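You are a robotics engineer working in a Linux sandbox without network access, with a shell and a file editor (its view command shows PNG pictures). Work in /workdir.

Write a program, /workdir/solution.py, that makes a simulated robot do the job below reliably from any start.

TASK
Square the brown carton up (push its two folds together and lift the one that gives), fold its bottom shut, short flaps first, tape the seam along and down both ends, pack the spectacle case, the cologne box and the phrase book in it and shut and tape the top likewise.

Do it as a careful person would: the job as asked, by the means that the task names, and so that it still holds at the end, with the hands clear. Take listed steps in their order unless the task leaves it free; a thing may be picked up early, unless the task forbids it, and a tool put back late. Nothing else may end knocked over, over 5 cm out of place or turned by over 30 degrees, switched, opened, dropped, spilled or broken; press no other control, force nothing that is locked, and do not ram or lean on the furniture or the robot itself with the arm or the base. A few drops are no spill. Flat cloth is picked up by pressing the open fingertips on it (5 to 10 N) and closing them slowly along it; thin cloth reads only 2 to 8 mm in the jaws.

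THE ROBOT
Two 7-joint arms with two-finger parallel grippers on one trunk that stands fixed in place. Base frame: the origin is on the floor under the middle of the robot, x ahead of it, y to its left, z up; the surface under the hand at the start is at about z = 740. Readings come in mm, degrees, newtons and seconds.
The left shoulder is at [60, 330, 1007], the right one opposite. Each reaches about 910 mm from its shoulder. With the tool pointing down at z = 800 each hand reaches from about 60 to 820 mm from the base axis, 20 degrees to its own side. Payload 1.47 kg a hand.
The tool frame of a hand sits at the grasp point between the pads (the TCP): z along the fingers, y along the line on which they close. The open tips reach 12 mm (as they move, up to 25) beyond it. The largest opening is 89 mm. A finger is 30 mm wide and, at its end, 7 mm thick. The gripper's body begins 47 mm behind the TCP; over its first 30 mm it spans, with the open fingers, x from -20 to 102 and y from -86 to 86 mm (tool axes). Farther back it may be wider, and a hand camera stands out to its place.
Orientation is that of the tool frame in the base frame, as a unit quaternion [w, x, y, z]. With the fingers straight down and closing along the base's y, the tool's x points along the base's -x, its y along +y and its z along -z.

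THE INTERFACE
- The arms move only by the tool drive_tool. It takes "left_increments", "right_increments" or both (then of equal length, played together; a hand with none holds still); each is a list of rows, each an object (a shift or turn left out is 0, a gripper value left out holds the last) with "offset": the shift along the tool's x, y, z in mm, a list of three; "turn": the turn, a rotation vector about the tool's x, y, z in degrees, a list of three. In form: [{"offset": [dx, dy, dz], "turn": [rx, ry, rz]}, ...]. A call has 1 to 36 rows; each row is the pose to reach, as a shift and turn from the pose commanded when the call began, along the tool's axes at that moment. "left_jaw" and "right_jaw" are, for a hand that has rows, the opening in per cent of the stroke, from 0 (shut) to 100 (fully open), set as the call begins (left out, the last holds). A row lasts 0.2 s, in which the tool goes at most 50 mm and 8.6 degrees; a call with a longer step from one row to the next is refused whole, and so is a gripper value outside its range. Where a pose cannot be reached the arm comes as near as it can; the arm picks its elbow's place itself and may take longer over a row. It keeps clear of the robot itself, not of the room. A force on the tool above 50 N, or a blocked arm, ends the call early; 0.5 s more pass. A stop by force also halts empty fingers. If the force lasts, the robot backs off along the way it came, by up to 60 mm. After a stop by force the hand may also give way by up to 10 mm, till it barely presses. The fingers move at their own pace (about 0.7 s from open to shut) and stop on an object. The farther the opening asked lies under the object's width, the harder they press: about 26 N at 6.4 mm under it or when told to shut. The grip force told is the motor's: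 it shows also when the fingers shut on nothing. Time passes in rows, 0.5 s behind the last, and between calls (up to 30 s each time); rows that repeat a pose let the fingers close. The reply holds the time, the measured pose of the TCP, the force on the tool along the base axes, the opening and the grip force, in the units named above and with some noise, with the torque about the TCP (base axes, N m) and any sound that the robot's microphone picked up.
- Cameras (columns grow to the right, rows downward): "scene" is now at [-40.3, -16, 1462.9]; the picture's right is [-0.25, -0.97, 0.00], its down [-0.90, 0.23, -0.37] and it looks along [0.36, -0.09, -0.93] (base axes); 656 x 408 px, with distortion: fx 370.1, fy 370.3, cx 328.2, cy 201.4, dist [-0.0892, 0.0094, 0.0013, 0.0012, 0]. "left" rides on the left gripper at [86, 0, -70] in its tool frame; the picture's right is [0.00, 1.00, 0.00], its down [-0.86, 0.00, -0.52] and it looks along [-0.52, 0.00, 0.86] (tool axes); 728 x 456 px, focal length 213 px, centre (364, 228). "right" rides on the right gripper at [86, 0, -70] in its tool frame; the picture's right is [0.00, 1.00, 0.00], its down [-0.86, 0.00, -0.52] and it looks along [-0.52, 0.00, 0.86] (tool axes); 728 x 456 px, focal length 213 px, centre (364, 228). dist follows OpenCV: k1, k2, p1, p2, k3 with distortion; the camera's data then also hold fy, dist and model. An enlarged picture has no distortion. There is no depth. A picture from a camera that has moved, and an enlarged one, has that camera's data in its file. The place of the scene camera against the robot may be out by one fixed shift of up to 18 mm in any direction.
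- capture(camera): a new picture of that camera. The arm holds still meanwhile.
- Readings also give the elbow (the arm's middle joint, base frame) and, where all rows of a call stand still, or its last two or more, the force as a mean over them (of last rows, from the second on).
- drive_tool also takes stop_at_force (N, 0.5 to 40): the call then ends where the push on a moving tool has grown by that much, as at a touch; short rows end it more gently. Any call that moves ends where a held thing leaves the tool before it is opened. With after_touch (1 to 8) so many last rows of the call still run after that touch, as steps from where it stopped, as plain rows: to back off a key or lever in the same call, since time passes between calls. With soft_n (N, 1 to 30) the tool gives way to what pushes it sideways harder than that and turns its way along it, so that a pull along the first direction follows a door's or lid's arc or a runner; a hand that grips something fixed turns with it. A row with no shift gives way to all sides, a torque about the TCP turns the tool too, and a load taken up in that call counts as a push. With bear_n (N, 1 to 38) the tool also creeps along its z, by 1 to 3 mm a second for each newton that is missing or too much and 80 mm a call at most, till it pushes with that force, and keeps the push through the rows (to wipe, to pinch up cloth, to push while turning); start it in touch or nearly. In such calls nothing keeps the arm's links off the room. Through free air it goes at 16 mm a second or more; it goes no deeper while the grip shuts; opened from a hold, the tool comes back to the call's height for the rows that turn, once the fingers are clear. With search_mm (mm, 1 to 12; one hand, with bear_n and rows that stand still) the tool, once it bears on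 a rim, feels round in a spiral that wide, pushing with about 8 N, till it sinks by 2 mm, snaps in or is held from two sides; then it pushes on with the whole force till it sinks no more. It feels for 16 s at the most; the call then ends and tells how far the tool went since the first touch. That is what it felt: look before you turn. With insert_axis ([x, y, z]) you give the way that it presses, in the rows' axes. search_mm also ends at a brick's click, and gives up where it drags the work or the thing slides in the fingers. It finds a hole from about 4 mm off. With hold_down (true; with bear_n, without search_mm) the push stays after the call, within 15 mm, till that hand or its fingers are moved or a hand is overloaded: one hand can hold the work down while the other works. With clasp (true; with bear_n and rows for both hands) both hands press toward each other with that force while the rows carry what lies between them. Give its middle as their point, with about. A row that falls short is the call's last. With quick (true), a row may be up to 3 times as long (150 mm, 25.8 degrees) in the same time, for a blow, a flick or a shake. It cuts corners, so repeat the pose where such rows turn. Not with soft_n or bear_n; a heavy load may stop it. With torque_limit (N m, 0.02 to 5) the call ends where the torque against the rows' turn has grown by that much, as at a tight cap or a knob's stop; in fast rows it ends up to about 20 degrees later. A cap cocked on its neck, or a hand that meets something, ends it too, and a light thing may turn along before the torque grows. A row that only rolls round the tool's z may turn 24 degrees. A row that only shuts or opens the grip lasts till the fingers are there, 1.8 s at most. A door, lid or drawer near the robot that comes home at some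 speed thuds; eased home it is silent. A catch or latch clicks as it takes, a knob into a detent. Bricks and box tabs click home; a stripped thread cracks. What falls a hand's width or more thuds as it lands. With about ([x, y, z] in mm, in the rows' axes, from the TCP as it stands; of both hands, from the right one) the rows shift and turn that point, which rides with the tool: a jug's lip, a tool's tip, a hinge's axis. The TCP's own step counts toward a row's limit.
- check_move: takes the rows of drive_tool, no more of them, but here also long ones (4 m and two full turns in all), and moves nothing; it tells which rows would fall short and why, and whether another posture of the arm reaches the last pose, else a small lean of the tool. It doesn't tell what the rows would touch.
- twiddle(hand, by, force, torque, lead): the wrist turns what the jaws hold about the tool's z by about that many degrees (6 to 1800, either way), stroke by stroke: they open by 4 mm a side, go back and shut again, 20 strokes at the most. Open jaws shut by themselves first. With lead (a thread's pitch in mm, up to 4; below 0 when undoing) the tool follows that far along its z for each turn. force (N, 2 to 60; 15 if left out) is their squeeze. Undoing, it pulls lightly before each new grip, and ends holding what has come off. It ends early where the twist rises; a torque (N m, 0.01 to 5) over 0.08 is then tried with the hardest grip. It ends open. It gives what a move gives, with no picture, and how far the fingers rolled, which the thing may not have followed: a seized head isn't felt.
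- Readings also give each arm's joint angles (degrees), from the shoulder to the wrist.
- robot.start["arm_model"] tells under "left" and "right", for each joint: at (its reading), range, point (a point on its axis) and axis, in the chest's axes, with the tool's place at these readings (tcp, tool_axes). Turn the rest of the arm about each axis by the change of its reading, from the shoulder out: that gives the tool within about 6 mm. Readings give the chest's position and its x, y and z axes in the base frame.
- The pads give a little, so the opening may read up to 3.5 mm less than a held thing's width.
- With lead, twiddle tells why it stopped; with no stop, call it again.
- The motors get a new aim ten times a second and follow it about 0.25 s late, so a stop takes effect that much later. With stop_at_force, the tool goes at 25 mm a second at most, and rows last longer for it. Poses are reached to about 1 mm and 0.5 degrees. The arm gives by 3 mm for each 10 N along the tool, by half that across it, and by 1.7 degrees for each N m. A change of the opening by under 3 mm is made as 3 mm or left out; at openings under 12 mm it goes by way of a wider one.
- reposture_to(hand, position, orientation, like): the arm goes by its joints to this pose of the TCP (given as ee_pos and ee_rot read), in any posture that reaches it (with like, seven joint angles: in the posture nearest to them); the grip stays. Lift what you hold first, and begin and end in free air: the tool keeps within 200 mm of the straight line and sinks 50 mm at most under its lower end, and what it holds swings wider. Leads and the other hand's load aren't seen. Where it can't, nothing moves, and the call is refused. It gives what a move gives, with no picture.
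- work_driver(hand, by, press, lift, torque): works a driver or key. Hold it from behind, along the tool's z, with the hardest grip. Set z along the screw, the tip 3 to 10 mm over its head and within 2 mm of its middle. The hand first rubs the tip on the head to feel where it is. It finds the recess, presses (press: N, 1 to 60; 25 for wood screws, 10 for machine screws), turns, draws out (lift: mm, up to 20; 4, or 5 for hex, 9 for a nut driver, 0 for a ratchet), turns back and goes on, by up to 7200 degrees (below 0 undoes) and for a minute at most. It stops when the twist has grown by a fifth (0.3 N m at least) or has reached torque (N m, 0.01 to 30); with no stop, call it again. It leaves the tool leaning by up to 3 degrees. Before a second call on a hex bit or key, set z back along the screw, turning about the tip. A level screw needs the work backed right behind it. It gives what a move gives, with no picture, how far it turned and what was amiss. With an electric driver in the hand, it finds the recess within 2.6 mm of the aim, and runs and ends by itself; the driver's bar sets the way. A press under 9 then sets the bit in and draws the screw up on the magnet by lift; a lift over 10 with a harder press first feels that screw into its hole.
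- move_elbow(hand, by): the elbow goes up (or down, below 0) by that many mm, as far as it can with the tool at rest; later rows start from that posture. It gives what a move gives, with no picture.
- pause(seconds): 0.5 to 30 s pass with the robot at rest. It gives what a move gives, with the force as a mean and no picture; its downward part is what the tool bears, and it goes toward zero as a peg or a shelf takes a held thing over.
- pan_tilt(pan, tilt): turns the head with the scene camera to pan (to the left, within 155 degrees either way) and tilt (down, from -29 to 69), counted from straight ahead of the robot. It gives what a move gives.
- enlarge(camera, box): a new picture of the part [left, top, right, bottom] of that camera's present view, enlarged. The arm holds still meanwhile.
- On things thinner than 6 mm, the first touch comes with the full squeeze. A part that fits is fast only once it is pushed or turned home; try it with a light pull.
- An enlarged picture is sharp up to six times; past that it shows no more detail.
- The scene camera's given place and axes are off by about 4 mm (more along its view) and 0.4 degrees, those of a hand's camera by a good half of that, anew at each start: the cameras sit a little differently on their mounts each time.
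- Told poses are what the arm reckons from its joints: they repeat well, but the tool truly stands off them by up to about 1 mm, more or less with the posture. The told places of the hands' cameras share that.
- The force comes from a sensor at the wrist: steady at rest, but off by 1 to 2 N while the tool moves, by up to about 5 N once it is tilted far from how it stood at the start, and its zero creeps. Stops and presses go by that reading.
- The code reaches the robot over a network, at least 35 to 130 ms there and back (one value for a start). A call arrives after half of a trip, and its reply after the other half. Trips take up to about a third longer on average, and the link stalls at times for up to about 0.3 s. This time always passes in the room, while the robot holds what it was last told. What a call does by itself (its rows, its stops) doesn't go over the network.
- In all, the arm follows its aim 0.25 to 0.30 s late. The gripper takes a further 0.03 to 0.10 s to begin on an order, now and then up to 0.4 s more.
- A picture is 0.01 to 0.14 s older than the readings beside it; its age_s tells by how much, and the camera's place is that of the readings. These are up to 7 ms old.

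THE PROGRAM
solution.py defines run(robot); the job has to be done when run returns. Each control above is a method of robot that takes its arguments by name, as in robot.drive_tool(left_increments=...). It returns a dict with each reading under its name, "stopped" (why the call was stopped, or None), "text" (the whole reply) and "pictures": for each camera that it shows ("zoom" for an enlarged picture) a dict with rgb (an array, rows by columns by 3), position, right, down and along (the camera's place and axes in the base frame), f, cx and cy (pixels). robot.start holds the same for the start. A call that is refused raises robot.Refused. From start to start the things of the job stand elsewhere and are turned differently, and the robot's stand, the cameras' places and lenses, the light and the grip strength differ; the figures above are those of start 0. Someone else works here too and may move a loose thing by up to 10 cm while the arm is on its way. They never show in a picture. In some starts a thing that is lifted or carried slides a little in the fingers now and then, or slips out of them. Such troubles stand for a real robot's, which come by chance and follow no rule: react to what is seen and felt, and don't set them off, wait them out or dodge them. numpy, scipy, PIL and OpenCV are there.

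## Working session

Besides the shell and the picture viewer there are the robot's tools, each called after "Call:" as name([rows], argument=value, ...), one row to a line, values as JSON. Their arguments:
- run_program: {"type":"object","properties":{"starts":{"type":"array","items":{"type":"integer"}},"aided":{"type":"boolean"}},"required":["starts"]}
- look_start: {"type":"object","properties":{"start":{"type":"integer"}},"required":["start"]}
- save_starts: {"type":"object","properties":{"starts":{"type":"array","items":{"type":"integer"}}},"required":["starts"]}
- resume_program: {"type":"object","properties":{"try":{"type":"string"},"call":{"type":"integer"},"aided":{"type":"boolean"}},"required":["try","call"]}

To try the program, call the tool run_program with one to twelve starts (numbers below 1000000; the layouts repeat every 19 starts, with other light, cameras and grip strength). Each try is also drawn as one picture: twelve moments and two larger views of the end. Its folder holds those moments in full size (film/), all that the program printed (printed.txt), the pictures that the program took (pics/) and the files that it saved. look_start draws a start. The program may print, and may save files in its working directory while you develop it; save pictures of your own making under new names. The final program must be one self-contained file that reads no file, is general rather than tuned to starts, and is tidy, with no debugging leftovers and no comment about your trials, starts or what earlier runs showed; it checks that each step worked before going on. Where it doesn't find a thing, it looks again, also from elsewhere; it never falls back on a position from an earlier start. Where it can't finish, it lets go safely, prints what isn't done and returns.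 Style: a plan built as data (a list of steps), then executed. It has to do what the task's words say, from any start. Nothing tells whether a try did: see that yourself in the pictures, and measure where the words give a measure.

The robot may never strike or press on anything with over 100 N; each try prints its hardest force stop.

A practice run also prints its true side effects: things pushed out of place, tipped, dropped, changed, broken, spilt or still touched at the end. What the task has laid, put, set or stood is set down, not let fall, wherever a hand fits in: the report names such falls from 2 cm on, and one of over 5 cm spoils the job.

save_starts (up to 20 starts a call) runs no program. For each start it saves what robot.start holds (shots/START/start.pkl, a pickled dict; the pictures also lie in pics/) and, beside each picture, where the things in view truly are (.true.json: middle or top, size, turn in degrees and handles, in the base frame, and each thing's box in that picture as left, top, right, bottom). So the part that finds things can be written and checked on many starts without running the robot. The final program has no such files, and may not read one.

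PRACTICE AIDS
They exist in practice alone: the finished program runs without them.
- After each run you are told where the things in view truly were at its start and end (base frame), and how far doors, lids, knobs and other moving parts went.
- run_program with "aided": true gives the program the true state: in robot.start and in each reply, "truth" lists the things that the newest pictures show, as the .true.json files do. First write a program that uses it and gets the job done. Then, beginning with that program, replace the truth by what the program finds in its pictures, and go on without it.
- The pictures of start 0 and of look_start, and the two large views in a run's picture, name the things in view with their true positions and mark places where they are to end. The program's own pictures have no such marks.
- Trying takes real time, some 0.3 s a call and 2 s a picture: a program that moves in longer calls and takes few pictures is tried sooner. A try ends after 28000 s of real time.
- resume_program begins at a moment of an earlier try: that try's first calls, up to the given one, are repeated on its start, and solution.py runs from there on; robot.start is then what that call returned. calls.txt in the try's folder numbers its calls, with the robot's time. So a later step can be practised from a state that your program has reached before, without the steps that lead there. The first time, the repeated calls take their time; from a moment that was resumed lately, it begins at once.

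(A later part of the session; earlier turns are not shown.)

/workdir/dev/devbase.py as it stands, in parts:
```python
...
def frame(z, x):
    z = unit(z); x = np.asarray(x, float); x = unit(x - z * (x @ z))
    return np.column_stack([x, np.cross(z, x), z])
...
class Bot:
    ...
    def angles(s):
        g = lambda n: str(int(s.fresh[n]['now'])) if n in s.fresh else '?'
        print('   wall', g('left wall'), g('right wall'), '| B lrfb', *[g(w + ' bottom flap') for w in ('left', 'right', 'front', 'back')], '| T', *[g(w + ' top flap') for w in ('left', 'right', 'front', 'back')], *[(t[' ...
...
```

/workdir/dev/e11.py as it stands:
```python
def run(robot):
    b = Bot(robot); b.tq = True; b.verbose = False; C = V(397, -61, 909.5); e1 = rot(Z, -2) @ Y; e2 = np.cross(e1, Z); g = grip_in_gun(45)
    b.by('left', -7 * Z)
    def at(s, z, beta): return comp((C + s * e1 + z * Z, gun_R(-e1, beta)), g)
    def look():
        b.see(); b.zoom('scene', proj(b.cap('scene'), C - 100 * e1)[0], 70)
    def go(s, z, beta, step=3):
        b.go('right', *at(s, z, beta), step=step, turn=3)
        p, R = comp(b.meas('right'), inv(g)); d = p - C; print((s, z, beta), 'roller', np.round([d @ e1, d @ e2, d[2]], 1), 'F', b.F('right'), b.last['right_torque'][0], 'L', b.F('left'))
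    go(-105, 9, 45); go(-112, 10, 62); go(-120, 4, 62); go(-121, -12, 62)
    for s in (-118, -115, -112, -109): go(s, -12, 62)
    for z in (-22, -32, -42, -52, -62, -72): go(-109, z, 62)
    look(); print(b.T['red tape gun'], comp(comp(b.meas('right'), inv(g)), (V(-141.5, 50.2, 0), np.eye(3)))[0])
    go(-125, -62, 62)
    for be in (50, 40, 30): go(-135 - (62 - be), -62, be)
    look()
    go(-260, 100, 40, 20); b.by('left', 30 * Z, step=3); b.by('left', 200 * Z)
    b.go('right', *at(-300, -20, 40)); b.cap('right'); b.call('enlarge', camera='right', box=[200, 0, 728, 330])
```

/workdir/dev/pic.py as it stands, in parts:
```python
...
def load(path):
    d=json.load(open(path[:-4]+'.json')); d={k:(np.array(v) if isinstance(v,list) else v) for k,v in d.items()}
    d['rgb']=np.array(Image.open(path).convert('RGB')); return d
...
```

View /tmp/s.png

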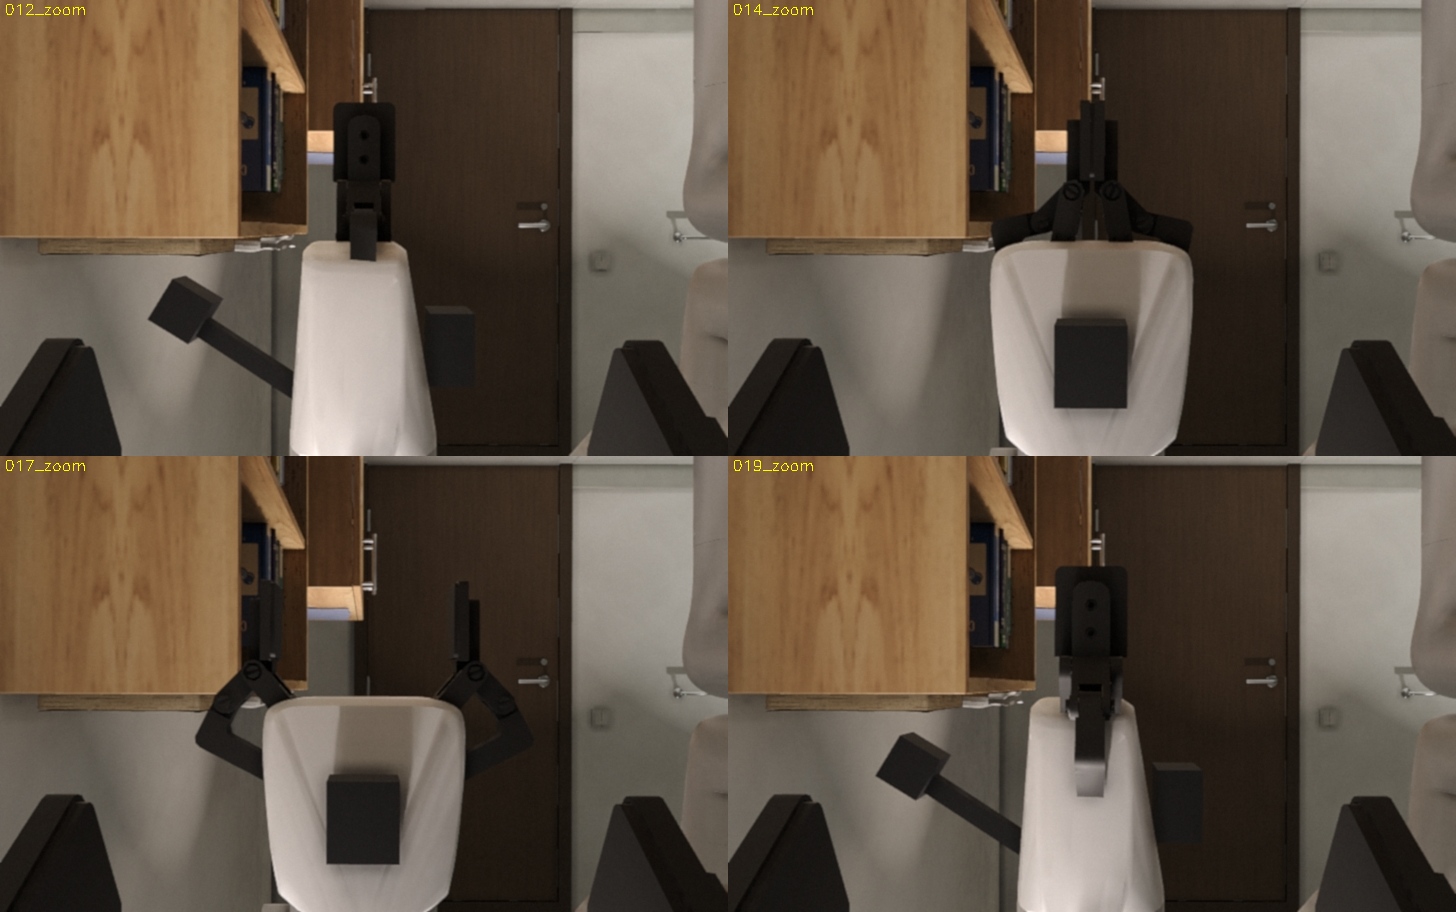

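```bash
mkdir -p /workdir/src && cd /workdir && cat > src/1_geom.py <<'E'
"""Squares up a flat carton, shuts and tapes its bottom, packs it, shuts and tapes its top.

Lengths are in mm, angles in degrees, forces in N. A thing's frame has its origin on the
table and z up; the carton's y runs along its seam to the robot's left.
"""
import math
import re
from typing import NamedTuple

import cv2
import numpy as np
from scipy.spatial.transform import Rotation

X, Y, Z = np.eye(3)
SIDE = {'left': 1, 'right': -1}
TABLE = 740.0


class Trouble(Exception):
    """A step did not work out."""


def require(condition, complaint):
    if not condition:
        raise Trouble(complaint)


# ------------------------------------------------------------------ geometry

def vec(*values):
    return np.array(values, float)


def unit(v):
    return v / np.linalg.norm(v)


def cos_sin(angle):
    return math.cos(math.radians(angle)), math.sin(math.radians(angle))


def turn(axis, angle):
    return Rotation.from_rotvec(axis * angle, degrees=True).as_matrix()


def turn_between(a, b):
    """Rotation vector from orientation a to b, in a's axes."""
    return Rotation.from_matrix(a.T @ b).as_rotvec(degrees=True)


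def axes(z, x):
    """Orientation with this z axis and its x axis as near to x as it can be."""
    z = unit(z)
    x = unit(x - z * (x @ z))
    return np.column_stack([x, np.cross(z, x), z])


def sweep(first, last, step):
    return np.linspace(first, last, max(2, math.ceil(abs(last - first) / step) + 1))


class Pose(NamedTuple):
    p: np.ndarray
    R: np.ndarray

    def __matmul__(self, other):
        return Pose(self.p + self.R @ other.p, self.R @ other.R)

    def inverse(self):
        return Pose(-self.R.T @ self.p, self.R.T)

    def place(self, points):
        return self.p + points @ self.R.T

    def moved(self, offset):
        return Pose(self.p + offset, self.R)

    def at_height(self, z):
        return Pose(vec(self.p[0], self.p[1], z), self.R)

    def toward(self, other, part):
        rotation = Rotation.from_rotvec(part * turn_between(self.R, other.R), degrees=True)
        return Pose(self.p + part * (other.p - self.p), self.R @ rotation.as_matrix())

    def gap(self, other):
        """Distance and angle to another pose."""
        return np.linalg.norm(other.p - self.p), np.linalg.norm(turn_between(self.R, other.R))

    @property
    def yaw(self):
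        return math.degrees(math.atan2(self.R[1, 0], self.R[0, 0]))


def on_table(x, y, yaw=0.0):
    return Pose(vec(x, y, TABLE), turn(Z, yaw))


def fill_in(ways, step, twist):
    """Splits the legs of equally long lists of poses into rows that are played together."""
    rows = [[] for _ in ways]
    for i in range(1, len(ways[0])):
        gaps = [way[i - 1].gap(way[i]) for way in ways]
        count = max(1, math.ceil(max(max(d / step, a / twist) for d, a in gaps) - 1e-6))
        for row, way in zip(rows, ways):
            row += [way[i - 1].toward(way[i], (k + 1) / count) for k in range(count)]
    return rows

E
cat > src/2_arms.py <<'E'

# ------------------------------------------------------------------ the arms

STROKE = 88.7
FINGER_HALF_WIDTH, FINGER_THICKNESS = 15.0, 7.0
TRAVEL_HEIGHT = TABLE + 390


def tip_reach(opening):
    """How far the fingertips stand out beyond the TCP."""
    return float(np.interp(opening, [0, 20, 44.5, 55, 64, STROKE], [24.5, 25.2, 23.7, 22.3, 20.6, 12.3]))


def fingertips(point, R, opening, x=0.0, y=0.0):
    """Tool pose that has the spot (x, y) of the fingertips' plane at a point."""
    return Pose(point - R @ vec(x, y, tip_reach(opening)), R)


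class Arm:
    """Kinematics of one arm, to choose a posture that lasts through a whole way."""

    def __init__(self, start, hand):
        model, chest = start['arm_model'][hand], np.array(start['chest axes'])
        self.side = SIDE[hand]
        self.at, self.limits = np.array(model['at']), np.array(model['range'])
        self.points = start['chest position'] + np.array(model['point']) @ chest
        self.axes = np.array([unit(a) for a in np.array(model['axis']) @ chest])
        self.tool = Pose(start['chest position'] + np.array(model['tcp']) @ chest,
                         (np.array(model['tool_axes']) @ chest).T)
        self.seeds = np.random.default_rng(0).uniform(
            [-120, -50, -120, 70, -90, -20, -160], [120, 50, 120, 160, 90, 110, 160], (120, 7))

    def forward(self, joints):
        """TCP, tool axes, joint points and joint axes for rows of joint angles."""
        R, t = np.tile(np.eye(3), (len(joints), 1, 1)), np.zeros((len(joints), 3))
        points, directions = [], []
        for point, axis, angle in zip(self.points, self.axes, np.radians(joints - self.at).T):
            points.append(R @ point + t)
            directions.append(R @ axis)
            R = R @ Rotation.from_rotvec(angle[:, None] * axis).as_matrix()
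            t = points[-1] - R @ point
        return R @ self.tool.p + t, R @ self.tool.R, np.stack(points, 1), np.stack(directions, 1)

    def solve(self, joints, pose, rounds):
        """Least joint motion toward a pose; also gives what is still missing."""
        for _ in range(rounds):
            p, R, points, directions = self.forward(joints)
            error = np.hstack([pose.p - p, 300 * Rotation.from_matrix(pose.R @ R.swapaxes(1, 2)).as_rotvec()])
            jacobian = np.concatenate([np.cross(directions, p[:, None] - points), 300 * directions], 2)
            gram = jacobian.swapaxes(1, 2) @ jacobian + 100 * np.eye(6)
            change = np.degrees(jacobian @ np.linalg.solve(gram, error[..., None]))[..., 0]
            change *= np.minimum(1, 20 / (np.abs(change).max(1, keepdims=True) + 1e-9))
            joints = np.clip(joints + change, *self.limits.T)
        return joints, np.linalg.norm(error, axis=1)

    def clearance(self, joints, room):
        """Least room between the links and the furniture or the robot itself."""
        p, R, points, _ = self.forward(joints)
        shoulder, elbow, wrist, flange = points[:, 1], points[:, 3], points[:, 5], p - 170 * R[:, :, 2]
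        links = np.stack([elbow, (elbow + wrist) / 2, wrist, flange], 1)
        beside_column = wrist - shoulder
        beside_column[:, 2] = np.maximum(beside_column[:, 2], 0)
        return np.min([(links[..., 2] - 55 - room.height(links)).min(1),
                       np.linalg.norm(beside_column, axis=1) - 160,
                       np.linalg.norm(elbow[:, :2], axis=1) - 150], 0)

    def posture_for(self, way, present, room):
        """Merit and joint angles of the best posture in which to begin a way."""
        first, missing = self.solve(np.vstack([present, self.seeds]), way[0], 40)
        first = first[missing < 2]
        if not len(first):
            return -math.inf, None
        merit, joints = np.full(len(first), 30.0), first
        for pose in [way[0]] + fill_in([way], 45, 12)[0]:
            joints, missing = self.solve(joints, pose, 4)
            to_limit = np.minimum(joints - self.limits[:, 0], self.limits[:, 1] - joints).min(1)
            merit = np.min([merit, to_limit, self.clearance(joints, room) / 2, 30 - 10 * missing], 0)
        for part in np.linspace(0.1, 0.9, 9):
            swung = present + part * (first - present)
            tcp = self.forward(swung)[0]
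            merit = np.min([merit, tcp[:, 2] - room.height(tcp) - 100, self.clearance(swung, room) + 20], 0)
        merit -= 0.02 * np.abs(first - present).sum(1)
        return merit.max(), first[merit.argmax()]


class Hands:
    """Moves both hands through poses given in the base frame."""

    def __init__(self, robot):
        self.robot, self.reply = robot, robot.start
        self.arms = {hand: Arm(robot.start, hand) for hand in SIDE}
        self.aim = {hand: self.pose(hand) for hand in SIDE}
        self.zero = {hand: np.zeros(3) for hand in SIDE}
        self.holding, self.heard = set(), []

    def call(self, name, **arguments):
        try:
            reply = getattr(self.robot, name)(**arguments)
        except self.robot.Refused as refusal:
            raise Trouble(f'{name} was refused: {refusal}') from refusal
        if 'left_ee_pos' in reply:
            self.reply = reply
        for sounds in re.findall(r'heard:(.*)', reply['text']):
            self.heard += re.findall(r'[a-z]+', sounds)
        return reply

    def pose(self, hand):
        w, x, y, z = self.reply[hand + '_ee_rot']
        return Pose(np.array(self.reply[hand + '_ee_pos']), Rotation.from_quat([x, y, z, w]).as_matrix())

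    def joints(self, hand):
        return np.array(self.reply[hand + '_joint angles'])

    def opening(self, hand):
        return self.reply[hand + '_width']

    def force(self, hand):
        return np.array(self.reply[hand + '_contact_force']) - self.zero[hand]

    def wait(self, seconds):
        self.call('pause', seconds=seconds)

    def tare(self, *hands):
        self.wait(0.5)
        for hand in hands:
            self.zero[hand] = self.zero[hand] + self.force(hand)

    def play(self, rows, openings=None, **options):
        """Plays equally long lists of poses; tells whether a touch ended them."""
        while any(rows.values()):
            for hand, poses in rows.items():
                options[hand + '_increments'] = [
                    {'offset': (self.aim[hand].inverse() @ pose).p.tolist(),
                     'turn': turn_between(self.aim[hand].R, pose.R).tolist()} for pose in poses[:36]]
            jaws = {hand + '_jaw': min(100.0, 100 * width / STROKE) for hand, width in (openings or {}).items()}
            reply, openings = self.call('drive_tool', **options, **jaws), None
            stop, done = reply['stopped'], 36
            if stop or 'out of reach' in reply['text']:
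                resting = {hand: pose for hand, pose in self.aim.items() if hand not in rows}
                self.aim = {hand: self.pose(hand) for hand in SIDE}
                if stop and 'changed' in stop:
                    return True
                where = re.search(r'stopped in row (\d+) \((\w+)', reply['text'])
                require(stop and 'left the tool' in stop and where[2] not in self.holding,
                        stop or 'a pose is out of reach')
                done = int(where[1])
                rows = {hand: poses[done - 1:] for hand, poses in rows.items()}
                rows.update({hand: [pose] * len(rows[where[2]] if where[2] in rows else next(iter(rows.values())))
                             for hand, pose in resting.items()})
                rows = dict(zip(rows, fill_in([[self.aim[hand]] + rows[hand] for hand in rows], 45, 8)))
                continue
            self.aim.update({hand: poses[:done][-1] for hand, poses in rows.items()})
            rows = {hand: poses[done:] for hand, poses in rows.items()}
        return False

    def move(self, ways, step=35, twist=7, openings=None, **options):
        """Takes each hand through its pose or list of poses."""
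        ways = {hand: [self.aim[hand]] + ([way] if isinstance(way, Pose) else list(way))
                for hand, way in ways.items()}
        return self.play(dict(zip(ways, fill_in(list(ways.values()), step, twist))), openings, **options)

    def shift(self, offsets, step=35, **options):
        return self.move({hand: self.aim[hand].moved(offset) for hand, offset in offsets.items()}, step, **options)

    def set_jaws(self, openings):
        self.play({hand: [self.aim[hand]] for hand in openings}, openings)

    def press(self, directions, newtons, stiffness, reach=25):
        """Feeds each hand along its direction till it pushes with that force."""
        fed = dict.fromkeys(directions, 0.0)
        for _ in range(14):
            lack = {hand: newtons + self.force(hand) @ way for hand, way in directions.items()}
            if max(map(abs, lack.values())) < 0.7 + 0.1 * newtons:
                return
            feed = {hand: float(np.clip(lack[hand] / stiffness, -6, 6)) for hand in directions}
            fed = {hand: fed[hand] + feed[hand] for hand in directions}
            require(max(fed.values()) < reach, 'nothing pushes back where the carton should be')
            self.play({hand: [self.aim[hand].moved(feed[hand] * way * part) for part in (0.5, 1, 1, 1)]
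                       for hand, way in directions.items()})
        raise Trouble('the push does not settle')

    def rise(self, *hands):
        low = [hand for hand in hands if self.aim[hand].p[2] < TRAVEL_HEIGHT - 1]
        if low:
            self.move({hand: self.aim[hand].at_height(TRAVEL_HEIGHT) for hand in low}, 45)

    def merit(self, hand, way, room):
        return self.arms[hand].posture_for(way, self.joints(hand), room)[0]

    def begin(self, hand, way, room):
        """Brings a hand to the first pose of a way, in a posture that suits all of it."""
        joints = self.arms[hand].posture_for(way, self.joints(hand), room)[1]
        require(joints is not None, f'the {hand} hand cannot get there')
        x, y, z, w = Rotation.from_matrix(way[0].R).as_quat().tolist()
        reply = self.call('reposture_to', hand=hand, position=way[0].p.tolist(), orientation=[w, x, y, z],
                          like=joints.tolist())
        self.aim[hand] = self.pose(hand) if reply['stopped'] else way[0]
        require(not reply['stopped'], reply['stopped'])

E
```

```text
(no output)
```

```bash
cd /workdir && python3 - <<'E'
import re
s=open('src/2_arms.py').read()
a=s.index("    def play(self"); b=s.index("    def move(self")
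s=s[:a]+'''    def play(self, rows, openings=None, **options):
        """Plays equally long lists of poses; tells whether a touch ended them."""
        count = len(next(iter(rows.values())))
        jaws = {hand + '_jaw': min(100.0, 100 * width / STROKE) for hand, width in (openings or {}).items()}
        for first in range(0, count, 36):
            increments = {hand + '_increments': [{'offset': (self.aim[hand].inverse() @ pose).p.tolist(),
                                                  'turn': turn_between(self.aim[hand].R, pose.R).tolist()}
                                                 for pose in poses[first:first + 36]]
                          for hand, poses in rows.items()}
            reply = self.call('drive_tool', **increments, **(jaws if first == 0 else {}), **options)
            stop = reply['stopped']
            if not stop and 'out of reach' not in reply['text']:
                self.aim.update({hand: poses[:first + 36][-1] for hand, poses in rows.items()})
                continue
            wanted = {hand: rows.get(hand, [self.aim[hand]] * count) for hand in SIDE}
            self.aim = {hand: self.pose(hand) for hand in SIDE}
            if stop and 'changed' in stop:
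                return True
            # Open fingers that come off the flaps are reported like a lost load.
            where = re.search(r'stopped in row (\\d+) \\((\\w+) hand\\): the held thing left', reply['text'])
            require(where and where[2] not in self.holding, stop or 'a pose is out of reach')
            row = min(first + int(where[1]), count) - 1
            return self.move({hand: poses[row:] for hand, poses in wanted.items()}, 45, 8, **options)
        return False

'''+s[b:]
s=s.replace('''            swung = present + part * (first - present)
            tcp = self.forward(swung)[0]
            merit = np.min([merit, tcp[:, 2] - room.height(tcp) - 100, self.clearance(swung, room) + 20], 0)
''','''            swung = present + part * (first - present)
            tcp, _, points, _ = self.forward(swung)
            lowest = np.minimum(tcp[:, 2] - np.maximum(room.height(tcp), TABLE + 240), points[:, 5, 2] - TABLE - 280)
            merit = np.min([merit, lowest - 40, self.clearance(swung, room) + 20], 0)
''')
open('src/2_arms.py','w').write(s)
E
cat > src/3_shapes.py <<'E'

# ------------------------------------------------------------------ the things

HALF_LENGTH, HALF_WIDTH, HALF_BOARD = 107.0, 72.0, 1.75
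SHORT_HINGE, SHORT_FLAP, LONG_HINGE, LONG_FLAP = 44.0, 66.0, 48.0, 70.0
LONG_PANEL, SHORT_PANEL = 210.0, 140.0
# Height of the walls' middle in each attitude, and of the floor inside.
LYING, BOTTOM_UP, TOP_UP, FLOOR = 73.0, 119.0, 50.0, 8.0
ROLLER = 12.0


class Item(NamedTuple):
    size: tuple      # length, width, height
    depth: float     # how far the fingertips reach down its sides
    seat: tuple      # its place along the carton and its height there
    hand_at: float   # the hand's place along the carton, where its camera clears the flaps


ITEMS = {
    'spectacle case': Item((150, 54, 34), 13, (0, FLOOR), 22),
    'cologne box': Item((100, 56, 36), 24, (48, FLOOR + 34), 30),
    'phrase book': Item((84, 58, 26), 19, (-53, FLOOR + 34), -34),
}


class Room(NamedTuple):
    """The free part of the table; what stands beyond it is kept well clear of."""
    front: float
    back: float
    left: float

    def height(self, points):
        x, y = points[..., 0], points[..., 1]
        behind = np.clip(1.7 * (x - self.back), 60, 275)
        return TABLE + np.where((x > self.front + 330) & (y > self.left - 35), 340, behind)

E
cat > src/5_poses.py <<'E'

# ------------------------------------------------------------------ hand poses in the carton's frame

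DOWN = axes(-Z, X)
FOLD_OPENING, CLASP_OPENING = 44.5, 44.5


def from_end(hand, elevation):
    """Pointing at the carton from the hand's own end, the camera on top."""
    c, s = cos_sin(elevation)
    return axes(-(c * SIDE[hand] * Y + s * Z), Z)


ASLANT = turn(Z, 45) @ from_end('left', 55)


def on_folds(hand, long_slope, short_slope, gap=0.0):
    """Fingers' edges on a fold of the flat carton, whose lower panels rise at these slopes."""
    side, panel, slope, other = ((1, LONG_PANEL, long_slope, short_slope) if hand == 'left' else
                                 (-1, SHORT_PANEL, short_slope, long_slope))
    c, s = cos_sin(slope)
    bulge = 2.4 * cos_sin((long_slope + short_slope) / 2)[1] + gap
    fold = vec(0, (SHORT_PANEL - LONG_PANEL) / 2 + side * (panel * c + bulge), 4 + panel * s)
    R = turn(X, -side * max(0, other - 60)) @ axes(-Z, side * Y)
    return fingertips(fold + min(11, fold[2] - 2) * R[:, 2], R, FOLD_OPENING, -FINGER_HALF_WIDTH)


def on_end_wall(hand, height, roll, gap=0.0):
    """Fingertips on an end wall, rolled about the carton's long axis."""
    rolled = turn(Y, roll)
    point = height * Z + rolled @ vec(0, SIDE[hand] * (HALF_LENGTH + HALF_BOARD + gap), 20)
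    return fingertips(point, rolled @ from_end(hand, 50), CLASP_OPENING, FINGER_HALF_WIDTH)


def on_flap(hinge, way, angle, radius, R, opening=0.0):
    """A fingertip behind a flap that is tilted by an angle toward a way."""
    c, s = cos_sin(angle)
    normal = s * Z - c * way
    thickness = FINGER_THICKNESS / 2 if opening else FINGER_THICKNESS
    stand_off = HALF_BOARD + FINGER_HALF_WIDTH * abs(normal @ R[:, 0]) + thickness * abs(normal @ R[:, 1])
    return fingertips(hinge + radius * (c * Z + s * way) + stand_off * normal, R, opening)


def on_short_flap(hand, middle, part):
    """The left hand is open, so that its second finger comes down on the right flap."""
    hinge = vec(0, SIDE[hand] * HALF_LENGTH, middle + SHORT_HINGE)
    if hand == 'right':
        return on_flap(hinge - 15 * X, Y, -22 + 122 * part, 42, from_end(hand, 35))
    spread = (STROKE + FINGER_THICKNESS) / 2
    radius = np.interp(part, [0.75, 0.95], [45, HALF_LENGTH - spread])
    return on_flap(hinge + 22 * X, -Y, -22 + 116 * part, radius, DOWN, STROKE).moved(-spread * Y)


def on_long_flap(hand, middle, angle):
    """The right hand folds the near flap, the left the far one; a flared one goes by its edge."""
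    R, along, radius = (ASLANT, 10, 55) if hand == 'left' else (from_end(hand, 35), -62, 57)
    way = -SIDE[hand] * X
    pose = on_flap(vec(0, along, middle + LONG_HINGE) - HALF_WIDTH * way, way, max(angle, 0), radius, R)
    c, s = cos_sin(min(angle, 0))
    return pose.moved(LONG_FLAP * (s * way + (c - 1) * Z))


def inside_long_flap(hand, angle):
    way = -SIDE[hand] * X
    return on_flap(vec(0, 12 * SIDE[hand], TOP_UP + LONG_HINGE) + HALF_WIDTH * way, way, angle, 55, from_end(hand, 55))


def astride_seam(top, along):
    return fingertips(vec(0, along, top), ASLANT, STROKE, -FINGER_HALF_WIDTH)


# The gun's frame lies under its roller, x pointing away from the handle.
ROLLER_IN_GUN = Pose(28.5 * Z, np.eye(3))
GRIP_IN_GUN = Pose(vec(-197, 33.8, 31.5), axes(X - Z, X + Z))
GRIP_AT_ROLLER = ROLLER_IN_GUN.inverse() @ GRIP_IN_GUN


def taping(along, height, lean, push=np.zeros(3)):
    """Tool pose that has the roller at a place over the seam, and bears on it with a push."""
    c, s = cos_sin(lean)
    tool = Pose(vec(0, along, height), axes(X, s * Y - c * Z)) @ GRIP_AT_ROLLER
    lever = (vec(0, along, height) - tool.p) / 1000
    give = 0.2 * push + 1000 * np.cross(math.radians(1.7) * np.cross(lever, push), lever)
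    return tool.moved(give)

E
cat > src/6_job.py <<'E'

# ------------------------------------------------------------------ the steps

class Job:
    def __init__(self, robot):
        self.hands = Hands(robot)
        self.eyes = Eyes(self.hands)
        self.room = Room(200.0, 550.0, 120.0)
        self.things = {}
        self.carton = self.site = self.gun_home = None

    # -- helpers

    def enter(self, ways, openings):
        """Brings hands over the first poses of their ways, by way of the travel height."""
        hands = self.hands
        hands.rise(*SIDE)
        for hand, way in ways.items():
            hands.begin(hand, [way[0].at_height(TRAVEL_HEIGHT)] + way, self.room)
        hands.move({hand: way[0] for hand, way in ways.items()}, 45, openings=openings)

    def park(self, *which):
        for hand in which:
            self.enter({hand: [Pose(vec(230, 540 * SIDE[hand], TRAVEL_HEIGHT), DOWN)]}, {hand: STROKE})

    def in_carton(self, local):
        return [self.carton @ pose for pose in local]

    def aim_at_carton(self, shape, hover):
        """Looks from the hover poses till the carton is found where the hands are aimed."""
        for _ in range(4):
            before, self.carton = self.carton, self.eyes.locate(shape, self.carton, list(hover))
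            self.hands.move({hand: self.carton @ pose for hand, pose in hover.items()})
            distance, angle = before.gap(self.carton)
            if distance < 12 and angle < 5:
                return
        raise Trouble('the carton does not stay put')

    def approach_carton(self, shape, local, openings, height=90):
        """Takes the hands over the first of their poses in the carton's frame, and looks."""
        hover = {hand: way[0].moved(height * Z) for hand, way in local.items()}
        self.enter({hand: self.in_carton([hover[hand]] + way) for hand, way in local.items()}, openings)
        self.aim_at_carton(shape, hover)

    def follow(self, local, step=35, **options):
        return self.hands.move({hand: self.in_carton([way] if isinstance(way, Pose) else way)
                                for hand, way in local.items()}, step, **options)

    def carry_carton(self, frames, step, **options):
        """Moves the carton's frame through poses, both hands riding with it."""
        grips = {hand: self.carton.inverse() @ self.hands.aim[hand] for hand in SIDE}
        rows = fill_in([[self.carton] + frames], step, 3)[0]
        touched = self.hands.move({hand: [frame @ grip for frame in rows] for hand, grip in grips.items()}, **options)
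        self.carton = frames[-1]
        return touched

    def inward(self):
        return {hand: -side * self.carton.R[:, 1] for hand, side in SIDE.items()}

    # -- the carton's body

    def survey(self):
        self.park(*SIDE)
        self.carton, self.things, self.room = self.eyes.survey()
        self.gun_home = self.things['tape gun']
        self.site = choose_site(self.carton, self.things, self.room)

    def slide_flat(self):
        """Slides the flat carton to where both folds and all later steps have room."""
        hands = self.hands
        rest = {hand: fingertips(vec(0, 130 * side, 14), axes(-Z, side * Y), FOLD_OPENING) for hand, side in SIDE.items()}
        self.approach_carton('flat', {hand: [pose, self.carton.inverse() @ self.site @ pose] for hand, pose in rest.items()},
                             dict.fromkeys(SIDE, FOLD_OPENING), 130)
        hands.tare(*SIDE)
        self.follow(rest, 20)
        hands.press(dict.fromkeys(SIDE, -Z), 8, 3.5)
        self.carry_carton([self.site], 8)
        hands.shift(dict.fromkeys(SIDE, 60 * Z), 15)

    def square_up(self):
        """Pushes the folds together, lifts the left one and bends the creases past square."""
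        hands = self.hands

        def folds(*slopes, gap=0.0):
            knots = [np.linspace(a, b, 9)[1:] for a, b in zip(slopes, slopes[1:])]
            return {hand: [on_folds(hand, *pair, gap) for pair in (np.vstack(knots) if knots else slopes)] for hand in SIDE}

        beside = {hand: on_folds(hand, 0, 0, 9) for hand in SIDE}
        whole = folds((0, 0), (63, 63), (8, 72))
        self.approach_carton('flat', {hand: [beside[hand]] + whole[hand] for hand in SIDE},
                             dict.fromkeys(SIDE, FOLD_OPENING), 110)
        hands.tare(*SIDE)
        self.follow({hand: pose.moved(8 * Z) for hand, pose in beside.items()}, 20)
        self.follow(beside, 3)
        hands.press(self.inward(), 22, 3.3)
        self.carton = self.carton.moved(np.mean([hands.pose(hand).p - (self.carton @ beside[hand]).p for hand in SIDE], 0)
                                        @ self.carton.R[:, 1] * self.carton.R[:, 1])
        hands.shift({'left': 36 * Z + 2 * self.inward()['left']}, 2)
        self.follow(folds((13, 2), (25, 8)), 6)
        span = np.linalg.norm(hands.pose('left').p - hands.pose('right').p)
        print('span', span)
        self.follow(folds((25, 8), (45, 45), (63, 63)), 10)
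        hands.wait(15)
        self.follow(folds((63, 63), (45, 41), (8, 72)), 10)
        hands.shift({hand: -25 * way for hand, way in self.inward().items()}, 3)
        self.carton = self.carton @ Pose(52 * Y, np.eye(3))

    def roll(self, shape, before, after):
        """Clasps the end walls and gives the carton a quarter turn away from the robot."""
        hands = self.hands
        aloft, rolls = 160.0, sweep(-45, 45, 5)
        gap = 32 if shape == 'tube' else 18
        to_site = self.carton.inverse() @ self.site
        self.approach_carton(shape, {hand: [on_end_wall(hand, before, -45, gap)]
                                     + [to_site @ on_end_wall(hand, aloft, roll) for roll in rolls[::3]]
                                     + [to_site @ on_end_wall(hand, after, 45, 18)] for hand in SIDE},
                             dict.fromkeys(SIDE, CLASP_OPENING), 130)
        hands.tare(*SIDE)
        self.follow({hand: on_end_wall(hand, before, -45, gap) for hand in SIDE}, 20)
        self.follow({hand: on_end_wall(hand, before, -45, -2) for hand in SIDE}, 3)
        hands.press(self.inward(), 12, 2.5)
        self.carry_carton([self.carton.moved(20 * Z), self.site.moved((aloft - before) * Z)], 10)
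        axis = Pose(before * Z, np.eye(3))
        self.carton = self.carton @ axis
        self.carry_carton([self.carton @ Pose(np.zeros(3), turn(Y, 90))], 10)
        require(all(hands.force(hand) @ way < -4 for hand, way in self.inward().items()), 'the carton slipped out')
        hands.shift(dict.fromkeys(SIDE, (after + 9 - aloft) * Z), 10)
        hands.shift(dict.fromkeys(SIDE, -20 * Z), 1.5, stop_at_force=3)
        self.carton = self.site
        hands.shift({hand: -20 * way for hand, way in self.inward().items()}, 4)

    # -- the flaps

    def shut_flaps(self, shape, middle, flare):
        """Folds the short flaps, and keeps them down till a long flap lies over them."""
        hands = self.hands
        short = {hand: [on_short_flap(hand, middle, part) for part in np.linspace(0, 1, 18)] for hand in SIDE}
        long = {hand: [on_long_flap(hand, middle, angle) for angle in sweep(-flare - 5, 91, 7)] for hand in SIDE}
        wide = {hand: long[hand][0].moved(25 * side * X) for hand, side in SIDE.items()}
        drawn = short['right'][-1].moved(vec(0, -100, 50))
        round_corner = [short['right'][-1].moved(vec(0, -25, 45)), drawn, wide['right'].moved(-90 * Y), wide['right']]
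        over_the_top = [short['left'][-1].moved(110 * Z), wide['left'].at_height(middle + 190), wide['left']]
        self.approach_carton(shape, {'left': short['left'] + over_the_top + long['left'],
                                     'right': short['right'] + round_corner + long['right']},
                             {'left': STROKE, 'right': 0})
        hands.tare(*SIDE)
        self.follow({hand: way[0] for hand, way in short.items()}, 15)
        self.follow(short)
        self.follow({'right': round_corner}, 20)
        print('left holds', hands.force('left'))
        require(not self.follow({'right': long['right']}, stop_at_force=12), 'the near long flap is blocked')
        hands.press({'right': -Z}, 9, 2.5)
        self.follow({'left': over_the_top[0]}, 15)
        self.follow({'left': over_the_top[1:]}, 25, openings={'left': 0})
        require(not self.follow({'left': long['left']}, stop_at_force=12), 'the far long flap is blocked')
        hands.press({'left': -Z}, 9, 2.5)
        hands.wait(20)
        self.follow({hand: [on_long_flap(hand, middle, angle) for angle in sweep(84, 30, 8)] for hand in SIDE})
        hands.shift(dict.fromkeys(SIDE, 60 * Z))

    def flare_flaps(self):
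        """Bends the long flaps outward, so that the gripper's knuckles fit between them."""
        ways = {hand: [inside_long_flap(hand, angle) for angle in sweep(-18, 90, 7)] for hand in SIDE}
        self.approach_carton('open', ways, dict.fromkeys(SIDE, 0))
        self.follow({hand: way[0] for hand, way in ways.items()}, 15)
        self.follow(ways)
        self.follow({hand: way[:6:-1] for hand, way in ways.items()})
        self.hands.shift(dict.fromkeys(SIDE, 80 * Z))

    # -- the tape

    def take_gun(self, onward):
        hands = self.hands
        over = GRIP_IN_GUN.moved(130 * Z)
        gun = self.things['tape gun']
        self.enter({'right': [gun @ over, gun @ GRIP_IN_GUN, gun @ over] + onward}, {'right': 62})
        for _ in range(4):
            before, gun = gun, self.eyes.locate('tape gun', gun, ['right'])
            hands.move({'right': gun @ over})
            if before.gap(gun)[0] < 12:
                break
        self.things['tape gun'] = gun
        hands.tare('right')
        hands.move({'right': gun @ GRIP_IN_GUN}, 15)
        hands.set_jaws({'right': 0})
        require(17 < hands.opening('right') < 28, "the gun's handle is not in the fingers")
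        hands.holding.add('right')
        hands.move({'right': gun @ over}, 15)

    def put_gun_back(self):
        hands = self.hands
        home = self.gun_home @ GRIP_IN_GUN
        hands.move({'right': [home.moved(200 * Z), home.moved(10 * Z)]}, 25)
        hands.shift({'right': -20 * Z}, 1.5, stop_at_force=4)
        hands.holding.discard('right')
        hands.set_jaws({'right': 62})
        hands.shift({'right': 100 * Z}, 20)
        self.things['tape gun'] = self.gun_home

    def tape(self, shape, middle):
        """One strip: up the left end, along the seam, down the right end, cut on the blade."""
        hands = self.hands
        top = middle + LONG_HINGE + HALF_BOARD
        end, seam, low = HALF_LENGTH + HALF_BOARD, top + ROLLER, top - 58
        wall = end + ROLLER
        to_left_end = [taping(-190, top + 110, 65), taping(wall + 30, top + 110, 45), taping(wall + 30, top + 40, 0),
                       taping(wall + 12, low, 0)]
        off_right_end = [taping(-wall - 40, low, 45), taping(-wall - 70, top + 60, 60)]
        self.park('left')
        self.take_gun(self.in_carton(to_left_end + [taping(end, seam, 0), taping(20, seam, 55), taping(-wall, seam, 55),
                                                    taping(-wall, low, 55)] + off_right_end))
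        self.follow({'right': to_left_end[:3]}, 25)

        aside = astride_seam(top + 130, 60).moved(-170 * X)
        hover = astride_seam(top + 100, -55)
        hands.begin('left', self.in_carton([aside.at_height(TRAVEL_HEIGHT - TABLE), aside, hover, astride_seam(top, -55),
                                            astride_seam(top, 60)]), self.room)
        self.follow({'left': [aside, hover]})
        self.aim_at_carton(shape, {'left': hover})
        hands.tare(*SIDE)
        self.follow({'left': astride_seam(top + 2, -55)}, 6)
        hands.press({'left': -Z}, 18, 3.5)

        along = self.carton.R[:, 1]
        hands.heard.clear()
        self.follow({'right': to_left_end[2:] + [taping(wall, low, 0)]}, 15)
        hands.press({'right': -along}, 8, 0.8)
        hands.shift({'right': (top - 12 - low) * Z}, 4)
        print('wall 1', hands.heard)
        self.follow({'right': [taping(wall - 2, top - 2, 0), taping(end + 7, top + 8, 0), taping(end - 3, seam, 0)]}, 3)
        hands.press({'right': -Z}, 10, 3.5)
        hands.shift({'right': -22 * along}, 4)
        print('corner', hands.heard)
        sunk = (self.carton.inverse() @ hands.aim['right']).p[2] - taping(0, seam, 0, -10 * Z).p[2]
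        print('sunk', sunk)
        seam += sunk
        self.follow({'left': astride_seam(top + 40, -55)}, 10)
        self.follow({'left': aside})
        self.follow({'right': [taping(place, seam, np.interp(place, [-20, 80], [55, 0]), -9 * Z)
                               for place in sweep(80, -80, 5)]}, 12)
        print('seam', hands.heard)
        self.follow({'left': [astride_seam(top + 50, 62), astride_seam(top + 15, 62)]})
        self.follow({'left': astride_seam(top + 1, 62)}, 4)
        hands.press({'left': -Z}, 16, 3.5)
        self.follow({'right': [taping(-end + 4, seam, 55, -9 * Z), taping(-end - 7, top + 8, 55), taping(-wall, top - 8, 55)]}, 4)
        print('corner 2', hands.heard)
        hands.press({'right': along}, 8, 0.9)
        hands.shift({'right': (low - top + 8) * Z}, 4)
        print('wall 2', hands.heard)
        self.follow({'right': [taping(-wall, low, lean, 4 * Y) for lean in sweep(55, 36, 2)]})
        print('cut', hands.heard)
        self.follow({'right': off_right_end}, 15)
        self.follow({'left': astride_seam(top + 40, 62)}, 10)
        self.follow({'left': aside})
        self.put_gun_back()

    # -- packing

    def pack(self, name):
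        hands, item = self.hands, ITEMS[name]
        _, width, height = item.size
        camera = -math.copysign(1, item.hand_at)
        grip = fingertips(vec(camera * (item.hand_at - item.seat[0]), 0, height - item.depth), DOWN, width)
        seated = Pose(vec(0, *item.seat), turn(Z, 90 * camera)) @ grip
        above = seated.at_height(245)

        def way(thing):
            return [(thing @ grip).at_height(TRAVEL_HEIGHT), thing @ grip, (thing @ grip).at_height(TABLE + 245),
                    self.carton @ above, self.carton @ seated]

        self.park('right')
        hands.rise('left')
        thing = max((self.things[name] @ Pose(np.zeros(3), turn(Z, yaw)) for yaw in (0, 180)),
                    key=lambda thing: hands.merit('left', way(thing), self.room))
        over = grip.moved(110 * Z)
        self.enter({'left': [thing @ over] + way(thing)[1:]}, {'left': width + 18})
        for _ in range(4):
            before, thing = thing, self.eyes.locate(name, thing, ['left'])
            hands.move({'left': thing @ over})
            if before.gap(thing)[0] < 12:
                break
        self.things[name] = thing
        hands.move({'left': thing @ grip}, 15)
        hands.set_jaws({'left': width - 7})
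        print('width', hands.opening('left'))
        require(abs(hands.opening('left') - width) < 5, f'the {name} is not in the fingers')
        hands.holding.add('left')
        hands.move({'left': way(thing)[2:4]}, 22)
        self.aim_at_carton('flared', {'left': above})
        self.follow({'left': seated.moved(16 * Z)}, 15)
        self.follow({'left': seated.moved(-5 * Z)}, 1.5, stop_at_force=4)
        print('seated at', (self.carton.inverse() @ hands.pose('left')).p - seated.p)
        hands.shift({'left': 2 * Z})
        hands.holding.discard('left')
        hands.set_jaws({'left': width + 7})
        self.follow({'left': above}, 15)

    def finish(self):
        self.park(*SIDE)


PLAN = [
    ('find the things', Job.survey),
    ('slide the flat carton clear', Job.slide_flat),
    ('square the carton up', Job.square_up),
    ('stand it bottom up', Job.roll, 'tube', LYING, BOTTOM_UP),
    ('fold the bottom shut', Job.shut_flaps, 'upended', BOTTOM_UP, 0),
    ('tape the bottom', Job.tape, 'bottom folded', BOTTOM_UP),
    ('lay it on its side', Job.roll, 'bottom taped', BOTTOM_UP, LYING),
    ('stand it top up', Job.roll, 'on its side', LYING, TOP_UP),
    ('spread the top flaps', Job.flare_flaps),
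    *[(f'pack the {name}', Job.pack, name) for name in ITEMS],
    ('fold the top shut', Job.shut_flaps, 'flared', TOP_UP, 45),
    ('tape the top', Job.tape, 'top folded', TOP_UP),
    ('take the hands clear', Job.finish),
]


def run(robot):
    job = Job(robot)
    for number, (title, step, *arguments) in enumerate(PLAN):
        try:
            step(job, *arguments)
        except Trouble as trouble:
            print(f'Could not {title}: {trouble}.')
            print('Not done: ' + '; '.join(entry[0] for entry in PLAN[number:]) + '.')
            return
E
cat > dev/truth_eyes.py <<'E'

class Eyes:
    """dev: true state"""
    def __init__(self, hands): self.hands = hands; self.T = {}
    def grab(self, cam):
        r = self.hands.call('capture', camera=cam); t = {t['name'].replace('brown carton ', ''): t for t in r['truth']}; self.T.update(t); return t
    def thing(self, name, t):
        t = t['red tape gun' if name == 'tape gun' else name]
        if name == 'tape gun': return on_table(*t['centre'][:2], t['yaw']) @ Pose(vec(141.5, -50.2, 0), np.eye(3))
        return on_table(*t['centre'][:2], t['yaw'] + (90 if t['size'][0] < t['size'][1] else 0))
    def carton(self, shape, t, guess):
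        g = lambda n: np.array(t[n]['centre'])
        if 'brown carton' in t: yaw = t['brown carton']['yaw'] + 90
        else:
            a = next(t[n]['axis'] for n in t if n.startswith(('front', 'back')) and 'flap' in n); yaw = math.degrees(math.atan2(-a[0], a[1])); yaw = (yaw + 90) % 180 - 90
        R = turn(Z, yaw)
        if shape == 'flat': c = g('brown carton') - 70 * R[:, 1] if 'brown carton' in t else g('back wall') + 70 * R[:, 1]
        elif 'left wall' in t and 'right wall' in t: c = (g('left wall') + g('right wall')) / 2
        elif 'brown carton' in t and 'back wall' in t: c = (g('brown carton') + g('back wall')) / 2
        else:
            n = next(n for n in ('left wall', 'right wall', 'back wall', 'brown carton') if n in t); c = g(n); d = guess.inverse().place(c)
            c = c - (R[:, 1] * 107 * np.sign(d[1]) if n in ('left wall', 'right wall') else R[:, 0] * 72 * np.sign(d[0]) * (shape not in ('tube', 'on its side')))
        return on_table(*c[:2], yaw)
    def survey(self):
        self.hands.call('pan_tilt', pan=-22, tilt=56); t = self.grab('scene')
        things = {n: self.thing(n, t) for n in list(ITEMS) + ['tape gun']}
        leaf = t.get('carton leaflet'); back = leaf['centre'][0] - 95 - 210 * abs(cos_sin(leaf['yaw'])[0]) if leaf else 650
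        return self.carton('flat', t, None), things, Room(250, back, 330)
    def locate(self, shape, guess, cams):
        t = {}
        for cam in cams + ['scene']: t.update(self.grab(cam))
        if shape in ITEMS or shape == 'tape gun':
            p = self.thing(shape, t)
            return p if shape == 'tape gun' or p.gap(guess)[1] < 90 else p @ Pose(np.zeros(3), turn(Z, 180))
        return self.carton(shape, t, guess)

def choose_site(flat, things, room):
    pts = []
    for n, p in things.items():
        if n == 'tape gun': loc = [(-103 + 54 * cos_sin(a)[0], 59 + 54 * cos_sin(a)[1], 0) for a in range(0, 360, 20)] + [(u, 44, 0) for u in range(-294, 0, 20)]
        else: l, w, _ = ITEMS[n].size; loc = [(a * l / 2, b * w / 2, 0) for a in np.linspace(-1, 1, 7) for b in (-1, 1)]
        pts.append(p.place(np.array(loc, float)))
    pts = np.vstack(pts); x = min(405, room.back - 135)
    def merit(y):
        d = np.abs(pts[:, :2] - [x, y]); c = min(np.max(d - [118, 177], 1).min(), np.max(d - [90, 225], 1).min())
        return min(c, 40) - 0.05 * abs(y + 230)
    return on_table(x, max(range(-340, -60, 5), key=merit))
E
cat > dev/hooks.py <<'E'

# ======================= dev hooks
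import builtins, json, time, traceback, pickle
_log = open('log.txt', 'w'); np.set_printoptions(precision=1, suppress=True, linewidth=170)
def print(*a): builtins.print(*a, file=_log, flush=True)
_call = Hands.call; _truth = open('truth.jsonl', 'w'); Hands.n = 0; VERBOSE = False
def _state(t):
    t = {x['name'].replace('brown carton ', ''): x for x in t}; g = lambda n: str(int(t[n]['now'])) if n in t else '?'; W = ('left', 'right', 'front', 'back')
    c = t.get('brown carton')
    return f"wall {g('left wall')} {g('right wall')} B " + ' '.join(g(w + ' bottom flap') for w in W) + ' T ' + ' '.join(g(w + ' top flap') for w in W) + (f" {[int(v) for v in c['centre']]} {c['yaw']:.0f} {c['tilt']}" if c else '')
def _logged(self, name, **k):
    r = _call(self, name, **k); Hands.n += 1
    for l in r['text'].split('\n'):
        key = l.split(':')[0]
        if not (key.startswith(('left_', 'right_', 'chest', 'head p', 'time', 'taken', 'stops so far', 'hardest press')) or 'joints allow' in key or 'cy of its own' in l or 'as was asked' in l or l in ('heard: rip', 'heard: snap') or 'tool changed' in l) and l.strip(): print(f'   {Hands.n} >>', l[:170])
    if r.get('truth') and name in ('capture', 'enlarge'): _truth.write(json.dumps({'n': Hands.n, 'time': r.get('time'), 'truth': r['truth']}) + '\n'); _truth.flush()
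    if name == 'reposture_to': print(f"   {Hands.n} {k['hand'][0]} q", np.array(r[k['hand'] + '_joint angles']).astype(int), *(['like', np.array(k['like']).astype(int)] if np.abs(np.array(r[k['hand'] + '_joint angles']) - k['like']).max() > 10 else []), f'merit {Arm.last:.0f}')
    if VERBOSE and name == 'drive_tool':
        for h in SIDE:
            if h + '_increments' in k: print(f'   {Hands.n} {h[0]}', self.pose(h).p, 'F', self.force(h), 'w', self.opening(h), *([self.joints(h).astype(int)] if VERBOSE > 1 else []))
    return r
Hands.call = _logged
_pf = Arm.posture_for
def _pf2(self, *a):
    r = _pf(self, *a); Arm.last = r[0]; return r
Arm.posture_for = _pf2
def peek(job, tag=''):
    r = job.hands.call('capture', camera='scene')
    if r.get('truth'): print('   peek', tag, _state(r['truth']))
def _wrap(i, title, step):
    def f(job, *a):
        print(f'== {i} {title} call {Hands.n} t {job.hands.reply["time"]:.0f}')
        pickle.dump({k: v for k, v in vars(job).items() if k not in ('hands', 'eyes')} | {'aim': job.hands.aim}, open(f'state{i}.pkl', 'wb')) if False else None
        json.dump({'n': Hands.n, 'things': {n: [*p.p[:2], p.yaw] for n, p in job.things.items()}, 'room': list(map(float, job.room)), **{k: [*getattr(job, k).p[:2], getattr(job, k).yaw] for k in ('carton', 'site', 'gun_home') if getattr(job, k) is not None}}, open(f'state{i}.json', 'w'))
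        try: step(job, *a)
        except Trouble: print('   at', [f'{f.name}:{f.lineno}' for f in traceback.extract_tb(__import__('sys').exc_info()[2])][1:]); raise
        finally: peek(job)
    return f
PLAN = [(t, _wrap(i, t, s), *a) for i, (t, s, *a) in enumerate(PLAN)]
def resume(first, last, state, model):
    global PLAN
    PLAN = PLAN[first:last]; init = Job.__init__
    def f(self, robot):
        robot.start = {**robot.start, **model} if state else robot.start
        if 'left_ee_pos' not in robot.start: robot.start = {**robot.start, **robot.pause(seconds=.5)}
        init(self, robot)
        if state:
            Hands.n = state['n']; self.things = {n: on_table(*v) for n, v in state['things'].items()}; self.room = Room(*state['room'])
            for k in ('carton', 'site', 'gun_home'): setattr(self, k, on_table(*state[k]))
    Job.__init__ = f
E
cat > dev/build <<'E'
#!/usr/bin/env python3
"""build [final] [truth] [v|vv] [from=RUN:STEP] [to=STEP] [extra=file]"""
import sys,glob,json,pickle,os
os.chdir('/workdir'); A=dict((a.split('=')+[1])[:2] for a in sys.argv[1:])
parts=sorted(glob.glob('src/*.py'))
s=''.join(open(p).read() for p in parts)
if 'truth' in A: s+=open('dev/truth_eyes.py').read()
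if 'final' not in A:
    s+=open('dev/hooks.py').read()
    if 'v' in A or 'vv' in A: s+='VERBOSE = %d\n'%(2 if 'vv' in A else 1)
    first,state,model=0,None,None
    if 'from' in A:
        run,first=map(int,A['from'].split(':')); d=glob.glob(f'runs/{run:03d}_*')[0]; state=json.load(open(f'{d}/state{first}.json'))
        st=pickle.load(open('shots/%d/start.pkl'%(int(d.split('start')[1])%19),'rb')); model={k:st[k] for k in('arm_model','chest position','chest axes')}
        print('resume',os.path.basename(d),state['n'])
    s+=f"resume({first}, {int(A.get('to',99))}, {state!r}, {model!r})\n"
    if 'extra' in A: s+=open(A['extra']).read()
open('solution.py','w').write(s); compile(s,'solution.py','exec')
E
chmod +x dev/build; dev/build truth v to=6
```

```text
(no output)
```

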